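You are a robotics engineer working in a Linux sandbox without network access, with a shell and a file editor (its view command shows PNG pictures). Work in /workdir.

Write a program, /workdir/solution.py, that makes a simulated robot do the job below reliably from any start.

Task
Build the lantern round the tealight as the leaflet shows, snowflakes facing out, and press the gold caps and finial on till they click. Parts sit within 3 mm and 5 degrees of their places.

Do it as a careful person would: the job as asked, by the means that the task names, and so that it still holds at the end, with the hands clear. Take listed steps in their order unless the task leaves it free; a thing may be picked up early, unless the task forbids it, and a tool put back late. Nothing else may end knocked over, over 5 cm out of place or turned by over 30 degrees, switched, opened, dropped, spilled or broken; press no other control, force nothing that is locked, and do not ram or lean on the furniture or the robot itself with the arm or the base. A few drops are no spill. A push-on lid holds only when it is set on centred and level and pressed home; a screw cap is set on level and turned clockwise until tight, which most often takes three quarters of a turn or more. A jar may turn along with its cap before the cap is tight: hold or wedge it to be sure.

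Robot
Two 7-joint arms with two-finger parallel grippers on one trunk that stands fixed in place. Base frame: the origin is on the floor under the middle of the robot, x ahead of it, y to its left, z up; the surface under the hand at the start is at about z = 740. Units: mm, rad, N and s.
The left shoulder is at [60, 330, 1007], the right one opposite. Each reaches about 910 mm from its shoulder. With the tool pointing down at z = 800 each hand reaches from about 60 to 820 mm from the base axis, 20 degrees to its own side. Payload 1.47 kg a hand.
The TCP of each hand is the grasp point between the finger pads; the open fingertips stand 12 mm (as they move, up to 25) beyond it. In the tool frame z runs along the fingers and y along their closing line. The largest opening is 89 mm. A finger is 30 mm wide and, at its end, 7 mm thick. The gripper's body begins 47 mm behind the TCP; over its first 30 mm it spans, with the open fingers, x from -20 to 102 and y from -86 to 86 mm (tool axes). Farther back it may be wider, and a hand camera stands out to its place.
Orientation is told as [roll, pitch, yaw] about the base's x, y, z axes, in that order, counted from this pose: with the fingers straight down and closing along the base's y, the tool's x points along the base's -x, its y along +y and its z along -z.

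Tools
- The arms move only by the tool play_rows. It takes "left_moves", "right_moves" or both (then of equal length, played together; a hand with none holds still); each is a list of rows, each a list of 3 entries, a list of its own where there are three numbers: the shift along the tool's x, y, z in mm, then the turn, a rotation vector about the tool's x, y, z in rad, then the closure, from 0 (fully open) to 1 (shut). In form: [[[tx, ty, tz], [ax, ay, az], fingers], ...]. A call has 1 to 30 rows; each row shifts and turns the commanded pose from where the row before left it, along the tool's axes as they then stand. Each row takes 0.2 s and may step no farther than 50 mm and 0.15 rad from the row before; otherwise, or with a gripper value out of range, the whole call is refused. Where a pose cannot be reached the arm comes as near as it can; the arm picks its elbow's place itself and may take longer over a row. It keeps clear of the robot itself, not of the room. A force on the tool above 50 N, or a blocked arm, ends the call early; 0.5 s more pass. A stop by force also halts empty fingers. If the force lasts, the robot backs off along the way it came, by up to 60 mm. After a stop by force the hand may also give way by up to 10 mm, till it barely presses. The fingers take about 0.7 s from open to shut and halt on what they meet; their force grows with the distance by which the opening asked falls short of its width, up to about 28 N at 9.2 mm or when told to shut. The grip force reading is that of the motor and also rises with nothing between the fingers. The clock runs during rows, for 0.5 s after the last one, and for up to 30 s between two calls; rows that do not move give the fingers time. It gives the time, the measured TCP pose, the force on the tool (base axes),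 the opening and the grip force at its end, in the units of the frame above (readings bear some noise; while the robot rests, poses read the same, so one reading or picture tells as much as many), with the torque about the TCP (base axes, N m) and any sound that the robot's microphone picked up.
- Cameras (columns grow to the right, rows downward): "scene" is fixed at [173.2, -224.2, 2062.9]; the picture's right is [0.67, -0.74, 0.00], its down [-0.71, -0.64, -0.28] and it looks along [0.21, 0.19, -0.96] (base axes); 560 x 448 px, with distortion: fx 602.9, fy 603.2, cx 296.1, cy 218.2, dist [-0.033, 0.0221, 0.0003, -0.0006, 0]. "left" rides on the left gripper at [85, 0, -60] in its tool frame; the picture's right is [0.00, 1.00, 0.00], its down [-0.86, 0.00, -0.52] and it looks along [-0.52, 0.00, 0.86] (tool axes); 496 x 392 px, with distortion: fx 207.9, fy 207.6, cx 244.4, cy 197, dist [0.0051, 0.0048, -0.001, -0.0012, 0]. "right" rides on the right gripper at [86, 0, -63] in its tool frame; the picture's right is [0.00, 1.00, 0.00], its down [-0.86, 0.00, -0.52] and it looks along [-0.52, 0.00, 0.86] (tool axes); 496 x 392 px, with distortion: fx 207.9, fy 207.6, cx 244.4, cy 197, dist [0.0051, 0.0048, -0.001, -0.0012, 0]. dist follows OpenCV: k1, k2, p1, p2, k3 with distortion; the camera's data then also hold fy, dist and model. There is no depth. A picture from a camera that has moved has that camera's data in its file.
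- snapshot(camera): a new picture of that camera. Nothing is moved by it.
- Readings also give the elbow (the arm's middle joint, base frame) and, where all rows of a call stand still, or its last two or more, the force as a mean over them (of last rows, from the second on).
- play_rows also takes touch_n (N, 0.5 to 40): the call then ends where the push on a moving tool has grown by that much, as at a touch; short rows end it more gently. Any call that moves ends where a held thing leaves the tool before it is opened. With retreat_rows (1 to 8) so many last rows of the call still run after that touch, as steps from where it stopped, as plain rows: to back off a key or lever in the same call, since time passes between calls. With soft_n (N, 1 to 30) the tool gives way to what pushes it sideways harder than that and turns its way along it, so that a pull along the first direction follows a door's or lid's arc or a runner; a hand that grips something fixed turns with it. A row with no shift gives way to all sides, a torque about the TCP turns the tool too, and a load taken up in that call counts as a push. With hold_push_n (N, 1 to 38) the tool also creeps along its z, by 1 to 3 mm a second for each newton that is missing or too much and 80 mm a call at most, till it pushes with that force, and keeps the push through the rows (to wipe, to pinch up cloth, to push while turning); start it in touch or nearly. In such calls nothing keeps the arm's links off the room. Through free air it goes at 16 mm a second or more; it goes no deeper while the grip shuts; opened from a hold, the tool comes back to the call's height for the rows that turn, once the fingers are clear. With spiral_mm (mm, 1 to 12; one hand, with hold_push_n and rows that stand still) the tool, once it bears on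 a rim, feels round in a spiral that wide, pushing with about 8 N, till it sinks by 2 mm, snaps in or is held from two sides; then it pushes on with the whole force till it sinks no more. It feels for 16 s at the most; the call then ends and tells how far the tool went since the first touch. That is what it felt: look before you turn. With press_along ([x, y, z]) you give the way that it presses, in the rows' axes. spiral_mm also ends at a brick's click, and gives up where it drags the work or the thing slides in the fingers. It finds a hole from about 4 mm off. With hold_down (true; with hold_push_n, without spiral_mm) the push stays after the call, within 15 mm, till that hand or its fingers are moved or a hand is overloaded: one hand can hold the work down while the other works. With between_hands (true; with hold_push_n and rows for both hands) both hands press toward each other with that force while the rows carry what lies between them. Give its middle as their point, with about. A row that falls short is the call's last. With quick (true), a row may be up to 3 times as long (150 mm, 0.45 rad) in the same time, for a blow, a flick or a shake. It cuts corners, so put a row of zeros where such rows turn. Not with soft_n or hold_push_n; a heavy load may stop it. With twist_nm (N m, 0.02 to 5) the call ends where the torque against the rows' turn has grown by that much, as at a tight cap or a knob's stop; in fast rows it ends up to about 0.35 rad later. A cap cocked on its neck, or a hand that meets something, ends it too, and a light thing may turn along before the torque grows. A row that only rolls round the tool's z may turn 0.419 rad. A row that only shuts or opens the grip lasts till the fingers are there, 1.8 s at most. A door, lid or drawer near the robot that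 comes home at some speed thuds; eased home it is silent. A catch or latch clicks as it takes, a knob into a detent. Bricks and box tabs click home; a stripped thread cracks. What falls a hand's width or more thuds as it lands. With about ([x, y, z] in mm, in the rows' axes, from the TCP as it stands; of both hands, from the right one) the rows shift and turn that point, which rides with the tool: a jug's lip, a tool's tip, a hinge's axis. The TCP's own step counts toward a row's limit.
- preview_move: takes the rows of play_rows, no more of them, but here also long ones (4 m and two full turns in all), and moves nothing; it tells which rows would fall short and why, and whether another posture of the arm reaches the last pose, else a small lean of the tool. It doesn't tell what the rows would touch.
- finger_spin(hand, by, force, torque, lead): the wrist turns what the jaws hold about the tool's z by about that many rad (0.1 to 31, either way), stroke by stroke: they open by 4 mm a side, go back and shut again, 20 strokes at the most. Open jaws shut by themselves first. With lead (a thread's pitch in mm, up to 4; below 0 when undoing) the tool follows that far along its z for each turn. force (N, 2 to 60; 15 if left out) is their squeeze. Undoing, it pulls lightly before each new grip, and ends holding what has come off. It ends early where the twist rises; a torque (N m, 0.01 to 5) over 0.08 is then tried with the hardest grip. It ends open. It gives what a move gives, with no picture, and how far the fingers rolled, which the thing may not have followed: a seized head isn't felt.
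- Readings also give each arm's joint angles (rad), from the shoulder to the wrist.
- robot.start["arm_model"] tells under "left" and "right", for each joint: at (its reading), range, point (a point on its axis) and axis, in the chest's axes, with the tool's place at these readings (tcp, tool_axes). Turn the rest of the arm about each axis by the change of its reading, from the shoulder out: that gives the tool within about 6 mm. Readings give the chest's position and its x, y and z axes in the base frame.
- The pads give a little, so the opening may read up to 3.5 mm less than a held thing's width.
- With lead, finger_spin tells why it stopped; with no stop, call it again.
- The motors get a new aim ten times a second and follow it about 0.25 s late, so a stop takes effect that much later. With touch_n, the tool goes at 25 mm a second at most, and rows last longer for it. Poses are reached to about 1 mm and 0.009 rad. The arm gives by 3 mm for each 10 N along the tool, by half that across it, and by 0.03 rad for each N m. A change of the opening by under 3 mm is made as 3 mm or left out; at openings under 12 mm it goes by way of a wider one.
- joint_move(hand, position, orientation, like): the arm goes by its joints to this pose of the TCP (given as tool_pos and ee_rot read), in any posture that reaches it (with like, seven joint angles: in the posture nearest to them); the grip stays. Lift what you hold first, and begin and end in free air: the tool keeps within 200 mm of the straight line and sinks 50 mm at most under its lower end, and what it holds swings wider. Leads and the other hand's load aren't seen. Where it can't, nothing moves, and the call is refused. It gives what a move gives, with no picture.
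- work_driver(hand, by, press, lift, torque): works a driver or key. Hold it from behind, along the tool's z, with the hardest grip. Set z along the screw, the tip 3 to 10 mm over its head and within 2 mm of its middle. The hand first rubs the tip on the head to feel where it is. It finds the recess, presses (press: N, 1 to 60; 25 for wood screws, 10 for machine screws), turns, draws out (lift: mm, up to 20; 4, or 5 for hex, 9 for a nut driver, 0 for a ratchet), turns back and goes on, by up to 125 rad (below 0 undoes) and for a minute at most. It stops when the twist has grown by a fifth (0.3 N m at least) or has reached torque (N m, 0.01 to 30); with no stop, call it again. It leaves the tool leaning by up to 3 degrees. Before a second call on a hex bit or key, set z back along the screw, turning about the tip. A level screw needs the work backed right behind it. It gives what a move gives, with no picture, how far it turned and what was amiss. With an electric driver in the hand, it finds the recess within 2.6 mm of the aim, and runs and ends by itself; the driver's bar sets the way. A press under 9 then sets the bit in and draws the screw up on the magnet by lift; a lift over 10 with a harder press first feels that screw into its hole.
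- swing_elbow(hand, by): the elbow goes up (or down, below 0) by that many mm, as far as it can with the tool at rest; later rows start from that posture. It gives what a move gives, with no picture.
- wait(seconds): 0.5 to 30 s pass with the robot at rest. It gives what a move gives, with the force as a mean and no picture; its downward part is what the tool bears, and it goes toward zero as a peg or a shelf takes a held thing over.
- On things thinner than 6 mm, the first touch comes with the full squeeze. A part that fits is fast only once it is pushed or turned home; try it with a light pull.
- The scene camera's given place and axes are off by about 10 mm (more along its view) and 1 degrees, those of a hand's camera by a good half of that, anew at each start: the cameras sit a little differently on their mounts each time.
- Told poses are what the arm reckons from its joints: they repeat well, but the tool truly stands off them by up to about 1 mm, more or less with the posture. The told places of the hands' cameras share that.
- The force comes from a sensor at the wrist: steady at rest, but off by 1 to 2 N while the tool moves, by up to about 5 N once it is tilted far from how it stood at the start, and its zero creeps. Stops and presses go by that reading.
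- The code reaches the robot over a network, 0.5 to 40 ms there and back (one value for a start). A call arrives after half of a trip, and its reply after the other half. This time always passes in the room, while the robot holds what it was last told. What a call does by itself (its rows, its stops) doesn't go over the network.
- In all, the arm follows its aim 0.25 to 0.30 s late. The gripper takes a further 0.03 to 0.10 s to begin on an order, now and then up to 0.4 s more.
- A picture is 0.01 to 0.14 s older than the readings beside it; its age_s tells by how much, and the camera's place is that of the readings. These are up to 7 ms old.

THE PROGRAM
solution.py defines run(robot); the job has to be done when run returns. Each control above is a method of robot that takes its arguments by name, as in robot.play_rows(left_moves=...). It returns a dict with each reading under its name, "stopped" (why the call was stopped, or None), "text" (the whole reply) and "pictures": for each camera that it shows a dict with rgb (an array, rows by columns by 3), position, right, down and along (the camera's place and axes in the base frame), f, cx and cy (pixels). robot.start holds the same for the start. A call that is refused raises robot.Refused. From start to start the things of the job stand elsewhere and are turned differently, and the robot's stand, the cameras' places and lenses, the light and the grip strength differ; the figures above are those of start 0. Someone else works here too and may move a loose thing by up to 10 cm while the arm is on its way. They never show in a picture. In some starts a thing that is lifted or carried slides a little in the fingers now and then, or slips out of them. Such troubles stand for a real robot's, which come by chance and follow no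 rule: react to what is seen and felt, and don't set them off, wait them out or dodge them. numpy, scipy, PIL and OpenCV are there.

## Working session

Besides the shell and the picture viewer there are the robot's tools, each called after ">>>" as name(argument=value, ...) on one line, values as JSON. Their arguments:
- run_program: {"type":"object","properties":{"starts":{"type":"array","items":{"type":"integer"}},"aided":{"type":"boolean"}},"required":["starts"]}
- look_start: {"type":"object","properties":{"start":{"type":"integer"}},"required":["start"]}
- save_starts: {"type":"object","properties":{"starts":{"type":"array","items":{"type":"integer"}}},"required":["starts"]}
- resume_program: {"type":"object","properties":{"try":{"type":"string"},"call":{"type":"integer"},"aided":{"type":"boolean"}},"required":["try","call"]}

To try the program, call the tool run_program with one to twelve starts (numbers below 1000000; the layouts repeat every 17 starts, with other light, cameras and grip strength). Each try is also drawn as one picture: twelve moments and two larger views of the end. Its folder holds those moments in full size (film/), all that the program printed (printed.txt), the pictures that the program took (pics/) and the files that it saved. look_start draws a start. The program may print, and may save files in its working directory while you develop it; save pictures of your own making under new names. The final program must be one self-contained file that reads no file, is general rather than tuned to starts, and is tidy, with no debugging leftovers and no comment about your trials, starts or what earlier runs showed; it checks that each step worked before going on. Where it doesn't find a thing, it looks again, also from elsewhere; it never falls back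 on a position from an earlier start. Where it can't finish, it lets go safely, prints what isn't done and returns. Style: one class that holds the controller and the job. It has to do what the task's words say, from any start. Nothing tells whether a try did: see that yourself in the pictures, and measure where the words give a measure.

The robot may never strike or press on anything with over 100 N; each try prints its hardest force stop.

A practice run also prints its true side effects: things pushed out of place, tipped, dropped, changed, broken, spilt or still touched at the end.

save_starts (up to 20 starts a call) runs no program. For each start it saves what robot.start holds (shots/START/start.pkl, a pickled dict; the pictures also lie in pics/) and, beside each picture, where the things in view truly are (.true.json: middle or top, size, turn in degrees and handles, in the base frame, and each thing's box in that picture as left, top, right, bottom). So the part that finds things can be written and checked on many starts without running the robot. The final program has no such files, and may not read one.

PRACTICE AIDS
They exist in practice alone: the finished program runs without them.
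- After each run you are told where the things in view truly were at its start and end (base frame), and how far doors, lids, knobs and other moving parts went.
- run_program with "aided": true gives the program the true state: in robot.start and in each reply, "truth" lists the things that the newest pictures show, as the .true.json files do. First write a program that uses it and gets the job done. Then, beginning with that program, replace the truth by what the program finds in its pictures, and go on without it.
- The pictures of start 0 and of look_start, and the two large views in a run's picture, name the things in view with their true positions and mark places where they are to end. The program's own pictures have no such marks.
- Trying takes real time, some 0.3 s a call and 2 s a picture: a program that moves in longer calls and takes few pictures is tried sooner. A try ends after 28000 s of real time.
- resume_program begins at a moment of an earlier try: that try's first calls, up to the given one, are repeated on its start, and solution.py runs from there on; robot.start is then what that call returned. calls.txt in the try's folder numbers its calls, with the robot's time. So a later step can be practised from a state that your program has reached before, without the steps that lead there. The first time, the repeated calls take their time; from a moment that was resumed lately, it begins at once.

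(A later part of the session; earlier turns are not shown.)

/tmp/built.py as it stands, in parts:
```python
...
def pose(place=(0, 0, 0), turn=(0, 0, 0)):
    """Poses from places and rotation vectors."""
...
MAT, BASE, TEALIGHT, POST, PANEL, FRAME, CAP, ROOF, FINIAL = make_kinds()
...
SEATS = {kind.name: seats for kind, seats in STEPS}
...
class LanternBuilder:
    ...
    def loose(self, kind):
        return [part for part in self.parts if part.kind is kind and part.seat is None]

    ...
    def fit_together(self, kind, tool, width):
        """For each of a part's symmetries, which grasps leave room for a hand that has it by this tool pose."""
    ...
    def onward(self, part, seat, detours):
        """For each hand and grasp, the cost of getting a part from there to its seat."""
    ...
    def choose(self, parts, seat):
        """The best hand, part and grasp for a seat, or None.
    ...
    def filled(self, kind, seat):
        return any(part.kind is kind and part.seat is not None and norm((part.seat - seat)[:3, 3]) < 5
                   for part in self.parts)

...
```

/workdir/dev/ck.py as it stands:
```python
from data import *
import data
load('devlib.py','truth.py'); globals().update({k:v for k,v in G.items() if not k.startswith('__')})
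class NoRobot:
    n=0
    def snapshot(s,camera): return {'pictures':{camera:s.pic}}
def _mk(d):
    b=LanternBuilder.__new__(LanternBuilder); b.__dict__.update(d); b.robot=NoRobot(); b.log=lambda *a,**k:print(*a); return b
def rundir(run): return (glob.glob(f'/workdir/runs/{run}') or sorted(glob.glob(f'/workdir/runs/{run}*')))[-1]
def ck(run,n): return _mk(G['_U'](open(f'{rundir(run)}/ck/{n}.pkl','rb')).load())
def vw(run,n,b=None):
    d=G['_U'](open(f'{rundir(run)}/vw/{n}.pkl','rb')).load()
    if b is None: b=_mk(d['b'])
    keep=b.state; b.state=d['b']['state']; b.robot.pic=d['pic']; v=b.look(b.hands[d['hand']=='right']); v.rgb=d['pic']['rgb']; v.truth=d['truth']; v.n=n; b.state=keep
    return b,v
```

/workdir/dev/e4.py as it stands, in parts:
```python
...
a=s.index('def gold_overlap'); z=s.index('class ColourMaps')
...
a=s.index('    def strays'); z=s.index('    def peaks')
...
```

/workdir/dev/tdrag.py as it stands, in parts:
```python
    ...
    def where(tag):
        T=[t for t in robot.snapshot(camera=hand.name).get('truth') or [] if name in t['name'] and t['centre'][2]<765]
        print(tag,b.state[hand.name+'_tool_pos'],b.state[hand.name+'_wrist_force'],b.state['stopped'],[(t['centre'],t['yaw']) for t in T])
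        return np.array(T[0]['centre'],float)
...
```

View /workdir/pics/a.png

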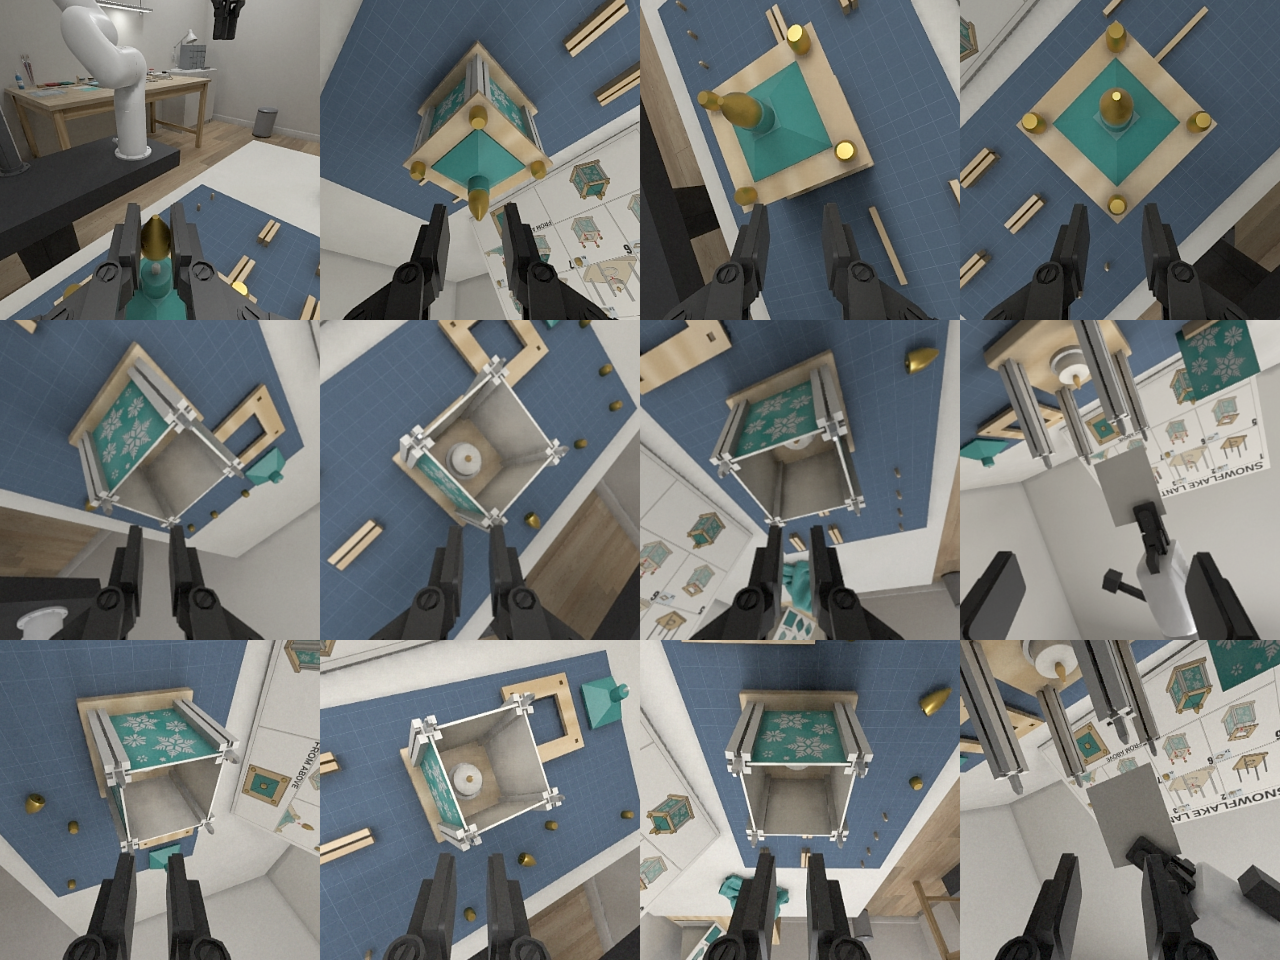

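```bash
cd /workdir/dev; python3 - <<'E'
from ck import *
for s in (137,143,147,138):
    r=f'051_start{s}'
    n=min(int(f.split('/')[-1][:-4]) for f in glob.glob(f'/workdir/runs/{r}/ck/*.pkl'))
    b=ck(r,n); print(s,[ (p.pose[:2,3].round().tolist(), p.pose[:3,1].round(1).tolist()) for p in b.parts if p.kind is PANEL])
import cv2
ims=[]
for s in (137,143):
    r=f'051_start{s}'
    ns=sorted(int(f.split('/')[-1][:-4]) for f in glob.glob(f'/workdir/runs/{r}/vw/*.pkl'))
    ims.append(np.hstack([vw(r,n)[1].rgb[...,::-1] for n in (ns[4],ns[7])]))
cv2.imwrite('/workdir/pics/a.png',np.vstack(ims))
E
grep -h -A8 '"snowflake panel"' ../shots/1/*/*scene*.true.json ../shots/1/*scene*.true.json 2>/dev/null | head -30
```

```text
137 [([779.0, -10.0], [-1.0, 0.0, -0.0]), ([779.0, 104.0], [-1.0, -0.0, -0.0]), ([688.0, -10.0], [-1.0, 0.0, -0.0]), ([688.0, 104.0], [-1.0, 0.0, -0.0])]
143 [([730.0, 91.0], [-1.0, 0.0, -0.0]), ([729.0, 205.0], [-1.0, 0.0, -0.0]), ([640.0, 91.0], [-1.0, 0.0, -0.0]), ([640.0, 205.0], [-1.0, -0.0, -0.0])]
147 [([688.0, 205.0], [-1.0, 0.0, -0.0]), ([778.0, 205.0], [-1.0, 0.0, -0.0]), ([779.0, 91.0], [-1.0, 0.0, -0.0]), ([688.0, 91.0], [-1.0, -0.0, -0.0])]
138 [([539.0, 41.0], [-1.0, 0.0, -0.0]), ([629.0, 41.0], [-1.0, -0.0, -0.0]), ([538.0, 156.0], [-1.0, 0.0, -0.0]), ([629.0, 155.0], [-1.0, 0.0, -0.0])]
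{"time_s": 0.0, "things": [{"name": "battery tealight", "centre": [545.0, -97.0, 765.0], "size": [38.0, 38.0, 34.0], "yaw": 72.0, "tilt": 0, "foot_top_z": [748.0, 782.0], "box": [261, 206, 279, 225]}, {"name": "grooved post", "centre": [555.0, 130.0, 798.0], "size": [18.0, 18.0, 100.0], "yaw": -90.0, "tilt": 0, "foot_top_z": [748.0, 848.0], "box": [253, 114, 262, 154]}, {"name": "snowflake panel", "centre": [689.0, 105.0, 798.0], "size": [80.0, 2.0, 100.0], "yaw": -90.0, "tilt": 1, "foot_top_z": [748.0, 848.0], "box": [311, 106, 320, 160]}, {"name": "grooved post", "centre": [555.0, 75.0, 798.0], "size": [18.0, 18.0, 100.0], "yaw": -90.0, "tilt": 0, "foot_top_z": [748.0, 848.0], "box": [255, 129, 265, 169]}, {"name": "snowflake panel", "centre": [689.0, -10.0, 798.0], "size": [80.0, 2.0, 100.0], "yaw": -90.0, "tilt": 1, "foot_top_z": [748.0, 848.0], "box": [323, 135, 333, 193]}, {"name": "grooved post", "centre": [555.0, 20.0, 798.0], "size": [18.0, 18.0, 100.0], "yaw": -90.0, "tilt": 0, "foot_top_z": [748.0, 848.0], "box": [259, 144, 270, 184]}, {"name": "snowflake panel", "centre": [779.0, 105.0, 798.0], "size": [80.0, 2.0, 100.0], "yaw": -90.0, "tilt": 1, "foot_top_z": [748.0, 848.0], "box": [347, 101, 359, 155]}, {"name": "grooved post", "centre": [555.0, -35.0, 798.0], "size": [18.0, 18.0, 100.0], "yaw": -90.0, "tilt": 0, "foot_top_z": [748.0, 848.0], "box": [263, 160, 276, 201]}, {"name": "snowflake panel", "centre": [779.0, -10.0, 798.0], "size": [80.0, 2.0, 100.0], "yaw": -90.0, "tilt": 1, "foot_top_z": [748.0, 848.0], "box": [360, 130, 375, 187]}, {"name": "crown frame", "centre": [755.0, -330.0, 759.0], "size": [118.0, 118.0, 6.0], "yaw": -90.0, "tilt": 0, "foot_top_z": [756.0, 762.0], "box": [363, 257, 447, 322]}, {"name": "lantern roof", "centre": [755.0, -460.0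, 774.0], "size": [74.0, 74.0, 53.0], "yaw": -90.0, "tilt": 0, "foot_top_z": [748.0, 801.0], "box": [401, 329, 459, 378]}, {"name": "corner cap", "centre": [689.0, -493.0, 756.0], "size": [16.0, 16.0, 16.0], "yaw": 81.0, "tilt": 0, "foot_top_z": [748.0, 764.0], "box": [392, 373, 403, 386]}, {"name": "corner cap", "centre": [605.0, -477.0, 756.0], "size": [16.0, 16.0, 16.0], "yaw": -43.0, "tilt": 0, "foot_top_z": [748.0, 764.0], "box": [339, 374, 350, 387]}, {"name": "corner cap", "centre": [550.0, -346.0, 756.0], "size": [16.0, 16.0, 16.0], "yaw": 66.0, "tilt": 0, "foot_top_z": [748.0, 764.0], "box": [291, 311, 300, 322]}, {"name": "corner cap", "centre": [545.0, -455.0, 756.0], "size": [16.0, 16.0, 16.0], "yaw": -90.0, "tilt": 0, "foot_top_z": [748.0, 764.0], "box": [300, 368, 311, 381]}, {"name": "pointed finial", "centre": [648.0, -254.0, 758.0], "size": [20.0, 20.0, 28.0], "yaw": 160.0, "tilt": 90, "foot_top_z": [748.0, 768.0], "box": [329, 261, 344, 272]}]}
```

View /workdir/pics/a.png

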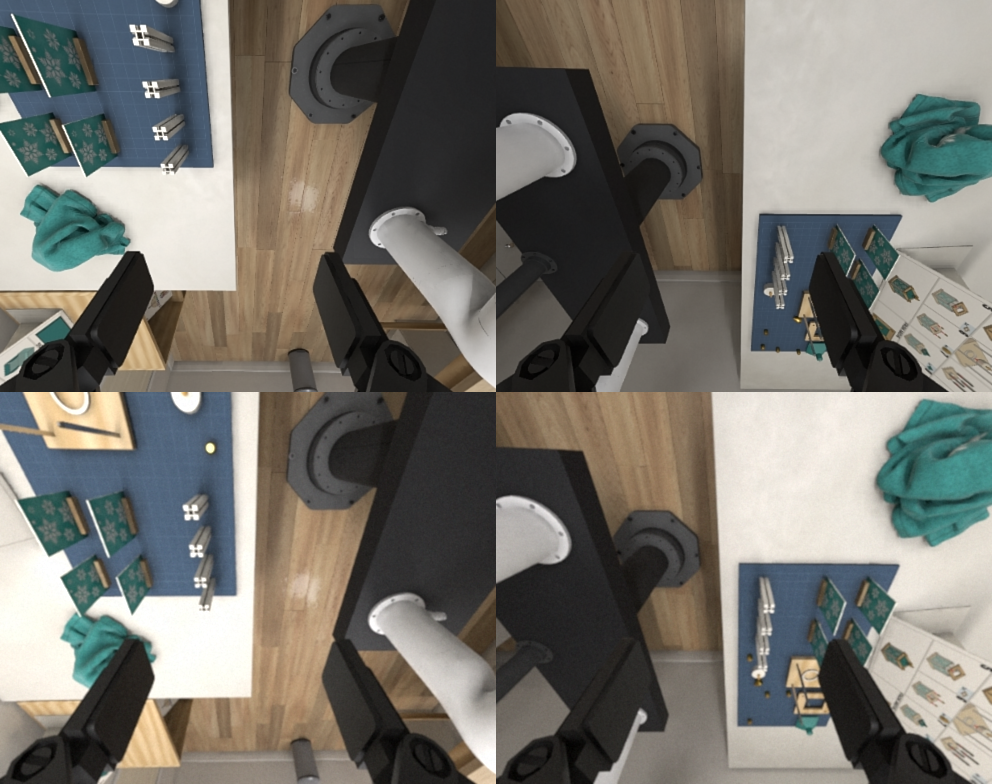

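```bash
cd /workdir; grep "choice panel\|hand over\|set down\|CK panel" runs/051_start137/log.txt | cut -c1-150; for s in 136 138 139 140 141 142 143 144 145 146 147; do echo $s $(grep -c "hand over" runs/051_start$s/log.txt); done | tr '\n' ';'; echo; grep -n "panel = Record" -A14 src/40_shapes.py; grep -n "^SEATS\|^STEPS\|^PASSABLE" -A6 src/40_shapes.py
```

```text
122 set down [ 539.2 -190.2  757.8] [-1.  0.  0.] 0.47
242 choice panel right 1.94 [688.4 -10.  747.8] z [ 0. -0. -1.] 
261 == CK panel t512 real750
261 choice panel right 4.11 [688.4 104.1 747.6] z [ 0.   0.4 -0.9] 
288 == CK panel t564 real820
288 choice panel left 13.48 [779.  104.4 747.3] z [ 0.  -0.6 -0.8] detour
296 hand over left 0.25 [659.6  42.1 933.1] [ 0.   1.  -0.3]
322 == CK panel t639 real933
322 choice panel left 15.87 [779.  -10.3 747. ] z [ 0.  -0.7 -0.7] detour
332 hand over left 0.23 [ 557.4 -150.3  888. ] [ 0.4  0.8 -0.4]
359 == CK panel t713 real1044
136 0;138 0;139 0;140 0;141 0;142 0;143 0;144 0;145 2;146 0;147 0;
152:    panel = Record(
153-        name="panel", colours=[GREEN, GREY, LIGHT], symmetry=either_way_up(100, 1), entry=100, play=1.5, seen=0.6,
154-        rests=round_about(36)[:18], face=np.array(face, float),
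155-        probes=probes([GREEN, GREY], face, beside) + probes([GREEN], face, beside),
156-        shape=make_shape([corners(box(40, 1, (0, 100)))], [], 5),
157-        boxes=[box(40, 1, (0, 100))], stand=[box(30, 9.5, (0, 15))], lookalikes=pitched([0, np.pi / 2]),
158-        grasps=make_grasps(2, [(x, 0, 88) for x in [0] + both(14, 28)],
159-                           [0] + both(12, 24, 36, 48, 60, 75), [12], flips=(0, 1))
160-        + make_grasps(2, [(28, 0, z) for z in (12, 50, 88)], (60, 90, 120), [12], flips=(0, 1)) + edgewise())
161-    frame = Record(
162-        name="crown frame", colours=[WOOD], symmetry=either_way_up(6, 4), entry=16, play=1.8, seen=0.65,
163-        rests=up(8) @ round_about(36)[:9],
164-        probes=probes([WOOD], [(52, y, 6) for y in (-30, 0, 30)] + [(54, 54, 6), (39, 0, 6)],
165-                      [(20, 20, 6), (20, 0, 6), (68, 40, 6), (68, -40, 6)], 4),
166-        shape=make_shape([lathe([(59, 0), (59, 6)], 4)],
218:STEPS = [(TEALIGHT, [up(16)]),
219-         (POST, round_about(4) @ pose((46, 46, 16))),
220-         (PANEL, round_about(4) @ pose((0, 46, 16))),
221-         (FRAME, [up(116)]),
222-         (CAP, round_about(4) @ pose((46, 46, 122))),
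223-         (ROOF, [up(116)]),
224-         (FINIAL, [up(162)])]
225:SEATS = {kind.name: seats for kind, seats in STEPS}
226:PASSABLE = POST, PANEL, ROOF                # large enough to go from hand to hand
227-
```

```bash
cd /workdir/dev; cat plan.py | cut -c1-220; cat > t_flip.py <<'E'
from ck import *
for r,n in (('051_start137',288),('051_start137',322)):
    b=ck(r,n); kind=PANEL
    seat=[s for s in sorted(SEATS['panel'],key=lambda seat:-(b.base.pose@seat)[0,3]) if not b.filled(kind,s)][0]
    print('seat',(b.base.pose@seat)[:3,3])
    F=np.array([b.fit_together(kind,g.tool,g.width) for g in kind.grasps])
    for name,P in (('any',F.any(1)),('upright',F[:,0])):
        b.pairs['panel']=list(P)
        print(name,P.sum()); c=b.choose(b.loose(kind),seat)
        if c:
            g=np.argmin(abs(inv(kind.tools)-c.hold).sum((1,2))); on=b.onward(c.part,seat,False)[int(c.hand is b.hands[0])]
            k=np.where(P[g],on,np.inf); j=k.argmin()
            print(' giver',kind.tools[g][:3,3].round(),kind.tools[g][:3,2].round(2),'taker',k.min().round(1),kind.tools[j][:3,3].round(),kind.tools[j][:3,2].round(2))
E
python3 t_flip.py
```

```text
# kinematic dry run of the whole job on true layouts
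from data import *
import time,sys,warnings
warnings.simplefilter('ignore')
load('truth.py'); globals().update({k:v for k,v in G.items() if not k.startswith('__')})
np.set_printoptions(precision=1)
def world(k):
    b0,views,d=calibrated(k)
    try: fur,mat=pickle.load(open(f'/tmp/fur{k}.pkl','rb'))
    except Exception:
        for h in b0.hands: h.white=table_colour([v for v in views[:8] if v.hand is h])
        b0.map_room(views,740); b0.refine(b0.mat,views,(4,4,0.2),(0.0005,0.0005,0.02),(4,3,2,2))
        fur,mat=np.concatenate([b0.furniture,b0.mat.pose@MAT.boxes]),b0.mat.pose; pickle.dump((fur,mat),open(f'/tmp/fur{k}.pkl','wb'))
    r=Mock(k); b=LanternBuilder(r); truth_world(b,d['truth']); b.furniture=fur; b.clutter=list(fur[5:-1]); b.mat=Record(kind=MAT,pose=mat)
    b.holders=np.concatenate([p.pose@p.kind.stand for p in b.parts if p.kind in(POST,PANEL,FRAME)])
    for p in b.parts:
        if p.kind is CAP and p.pose[2,2]>0.99: p.pose=pose(p.pose[:3,3],turn_of(mat))
    b.look=lambda h:None; b.sight_part=lambda *a:True
    b.measure=lambda h,v,*a:Record(base=b.base.pose,sure=True)
    g=b.grasp
    def grasp(h,p,hold,w,*a):
        r.minw[h.name]=w; return g(h,p,hold,w,*a)
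    b.grasp=grasp
    def press(h,forces,c): b.clicks+=len(forces)>2
    low=b.lower; b.lower=lambda h,*a:low(h,*a) and h.part is not None
    b.press=press; b.checkpoint=lambda t:0
    r.st['stopped']=None
    def lose(p):
        t=p.pose; tilt=np.arccos(np.clip(t[2,2],-1,1)); hd=np.arctan2(t[1,2],t[0,2])
        p.pose=pose((*t[:2,3],748))@(p.kind.rests[0] if tilt<0.7 else yawed(hd)@up(p.kind.widths[0]/2)@pitched(np.pi/2)@up(-p.kind.middle[2]))
    b.twist=lambda *a:0.0; b.lose=lose; b.search=lambda k:0; b.view_lantern=lambda:0; b.inspect=lambda k:0
    return b,r
if __name__=='__main__':
  for k in map(int,sys.argv[1:]):
    b,r=world(k); t0=time.time(); L=[]
    def log(*a,**kw):
        if a[0]=='choice': L.append(f"{a[1][:3]}{a[2][0].upper()}{a[3]:.0f}"+'*'*bool(a[-1]))
        elif a[0]=='press home': L.append(f'p{a[1][0].upper()}{np.degrees(np.arccos(-a[3][2])):.0f}')
        elif a[0] in('set down','hand over'): L.append(a[0].replace(' ','')+(str(a[3].round()) if a[0][0]=='h' else ''))
        elif a[0] in('hemmed in','dragged'): L.append(a[0][:4]+str(a[-1]))
        elif a[0]=='TROUBLE' and (not L or L[-1]!=f'[{a[1]}]'): L.append(f'[{a[1]}]')
    b.log=log
    fw=b.find_way
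    def find_way(h,g,c):
        try: return fw(h,g,c)
        except Trouble: L.append('~'); raise
    b.find_way=find_way
    try: b.build()
    except Trouble as t: L.append('FAILED')
    print(k,' '.join(L),f"t{r.st['time']:.0f} cpu{time.time()-t0:.0f}",flush=True)
seat [ 669.2 -216.5  763.8]
any 20748
choice panel left 13.476288548243396 [779.  104.4 747.3] z [ 0.  -0.6 -0.8] detour
 giver [ 7.  0. 98.] [-0.6  0.  -0.8] taker 0.2 [  0.   0. 100.] [ 0.  0. -1.]
upright 5610
choice panel left 22.16376397013024 [779.  -10.3 747. ] z [ 0.9 -0.  -0.5] detour
 giver [ 0. 21. 53.] [-0.  -0.9  0.5] taker 0.2 [  0.   0. 100.] [ 0.  0. -1.]
seat [ 624.4 -169.3  763.8]
any 20748
choice panel left 15.868911824107236 [779.  -10.3 747. ] z [ 0.  -0.7 -0.7] detour
 giver [37.  0. 96.] [-0.7  0.  -0.7] taker 0.2 [  0.   0. 100.] [ 0.  0. -1.]
upright 5610
choice panel left 17.368691519679494 [779.  -10.3 747. ] z [ 0.  -0.7 -0.7] detour
 giver [37.  0. 96.] [-0.7  0.  -0.7] taker 1.7 [-17.   0. 100.] [ 0.2  0.  -1. ]
```

```bash
cd /workdir; grep -n "def travel" -A46 solution.py; tail -28 solution.py; grep -n -i "start [0-9]\|trial run\|debug\|todo\|layout\|earlier\|open(" solution.py; cmp solution.py bak/i/final.txt && echo same
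```

```text
999:    def travel(self, hand, goal):
1000-        """Goes to a pose through free air."""
1001-        for _ in range(3):
1002-            self.unwind(hand)
1003-            self.raise_elbow(hand)
1004-            try:
1005-                path = self.route(hand, goal)
1006-            except Trouble:
1007-                if not self.park(self.other(hand)):
1008-                    raise
1009-                path = self.route(hand, goal)
1010-            if not self.move(hand, path + [goal]):
1011-                raise Trouble(f"the {hand.name} arm was stopped: {self.state['stopped']}")
1012-            distance, angle = apart(self.tool(hand), goal)
1013-            if distance < 6 and angle < 0.04:
1014-                return
1015-            hand.aim = self.tool(hand)
1016-        raise Trouble(f"the {hand.name} arm does not get to its pose")
1017-
1018-    def unwind(self, hand):
1019-        """Turns back a shoulder that has wound itself up, in a posture where that hardly moves the tool."""
1020-        if abs(self.reading(hand, "joint angles")[2]) < 1.6:
1021-            return
1022-        tools, boxes = forward(hand.arm, UPRIGHT)[0], arm_boxes(hand.arm, UPRIGHT, self.carried(hand))
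1023-        try:
1024-            self.make_room(hand, tools)
1025-            path = self.route(hand, tools[0])
1026-        except Trouble:
1027-            return
1028-        fixed = np.concatenate([self.things(), self.body(self.other(hand))])
1029-        if clearance(boxes, fixed, 40)[0] > 30 and self.move(hand, path):
1030-            with suppress(self.robot.Refused):
1031-                self.state = self.robot.joint_move(
1032-                    hand=hand.name, position=self.reading(hand, "tool_pos").tolist(),
1033-                    orientation=self.reading(hand, "ee_rot").tolist(), like=UPRIGHT[0].tolist())
1034-            hand.aim = self.tool(hand)
1035-
1036-    def raise_elbow(self, hand):
1037-        """Brings the elbow back on top, as the planned postures have it."""
1038-        joints = postures(hand.arm, hand.aim[None])[0]
1039-        sunk = forward(hand.arm, joints)[1][0, 3, 2] - self.reading(hand, "elbow")[2]
1040-        if sunk > 12 and clearance(self.body(hand)[None], self.things())[0] > 10:
1041-            self.state = self.robot.swing_elbow(hand=hand.name, by=float(sunk) + 20)
1042-
1043-    def park(self, hand):
1044-        """Takes an empty hand out of the way, after the other if that hems it in; tells whether it had to move."""
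1045-        if hand.part or apart(hand.aim, hand.rest)[0] < 10:
            if not all(self.filled(kind, seat) for seat in seats):
                raise Trouble(f"a {kind.name} does not stay on its seat")
            for post in [part for part in self.parts if part.kind is POST and kind is PANEL]:
                with suppress(Trouble):
                    self.square_up(post)
                post.pose = self.base.pose @ post.seat

    def stand_clear(self):
        """Sets down what is still held, and takes both hands away."""
        for hand in self.hands:
            with suppress(Trouble):
                self.put_down(hand)
        for hand in self.hands:
            with suppress(Trouble):
                self.park(hand)

    def run(self):
        try:
            self.take_stock()
            self.build()
            print("The lantern is built.")
        except (Trouble, self.robot.Refused) as trouble:
            left = [kind.name for kind, seats in STEPS for seat in seats if not self.filled(kind, seat)]
            print(f"Not finished: {trouble}. Not in place: {', '.join(left)}.")
        self.stand_clear()

def run(robot):
    LanternBuilder(robot).run()
same
```

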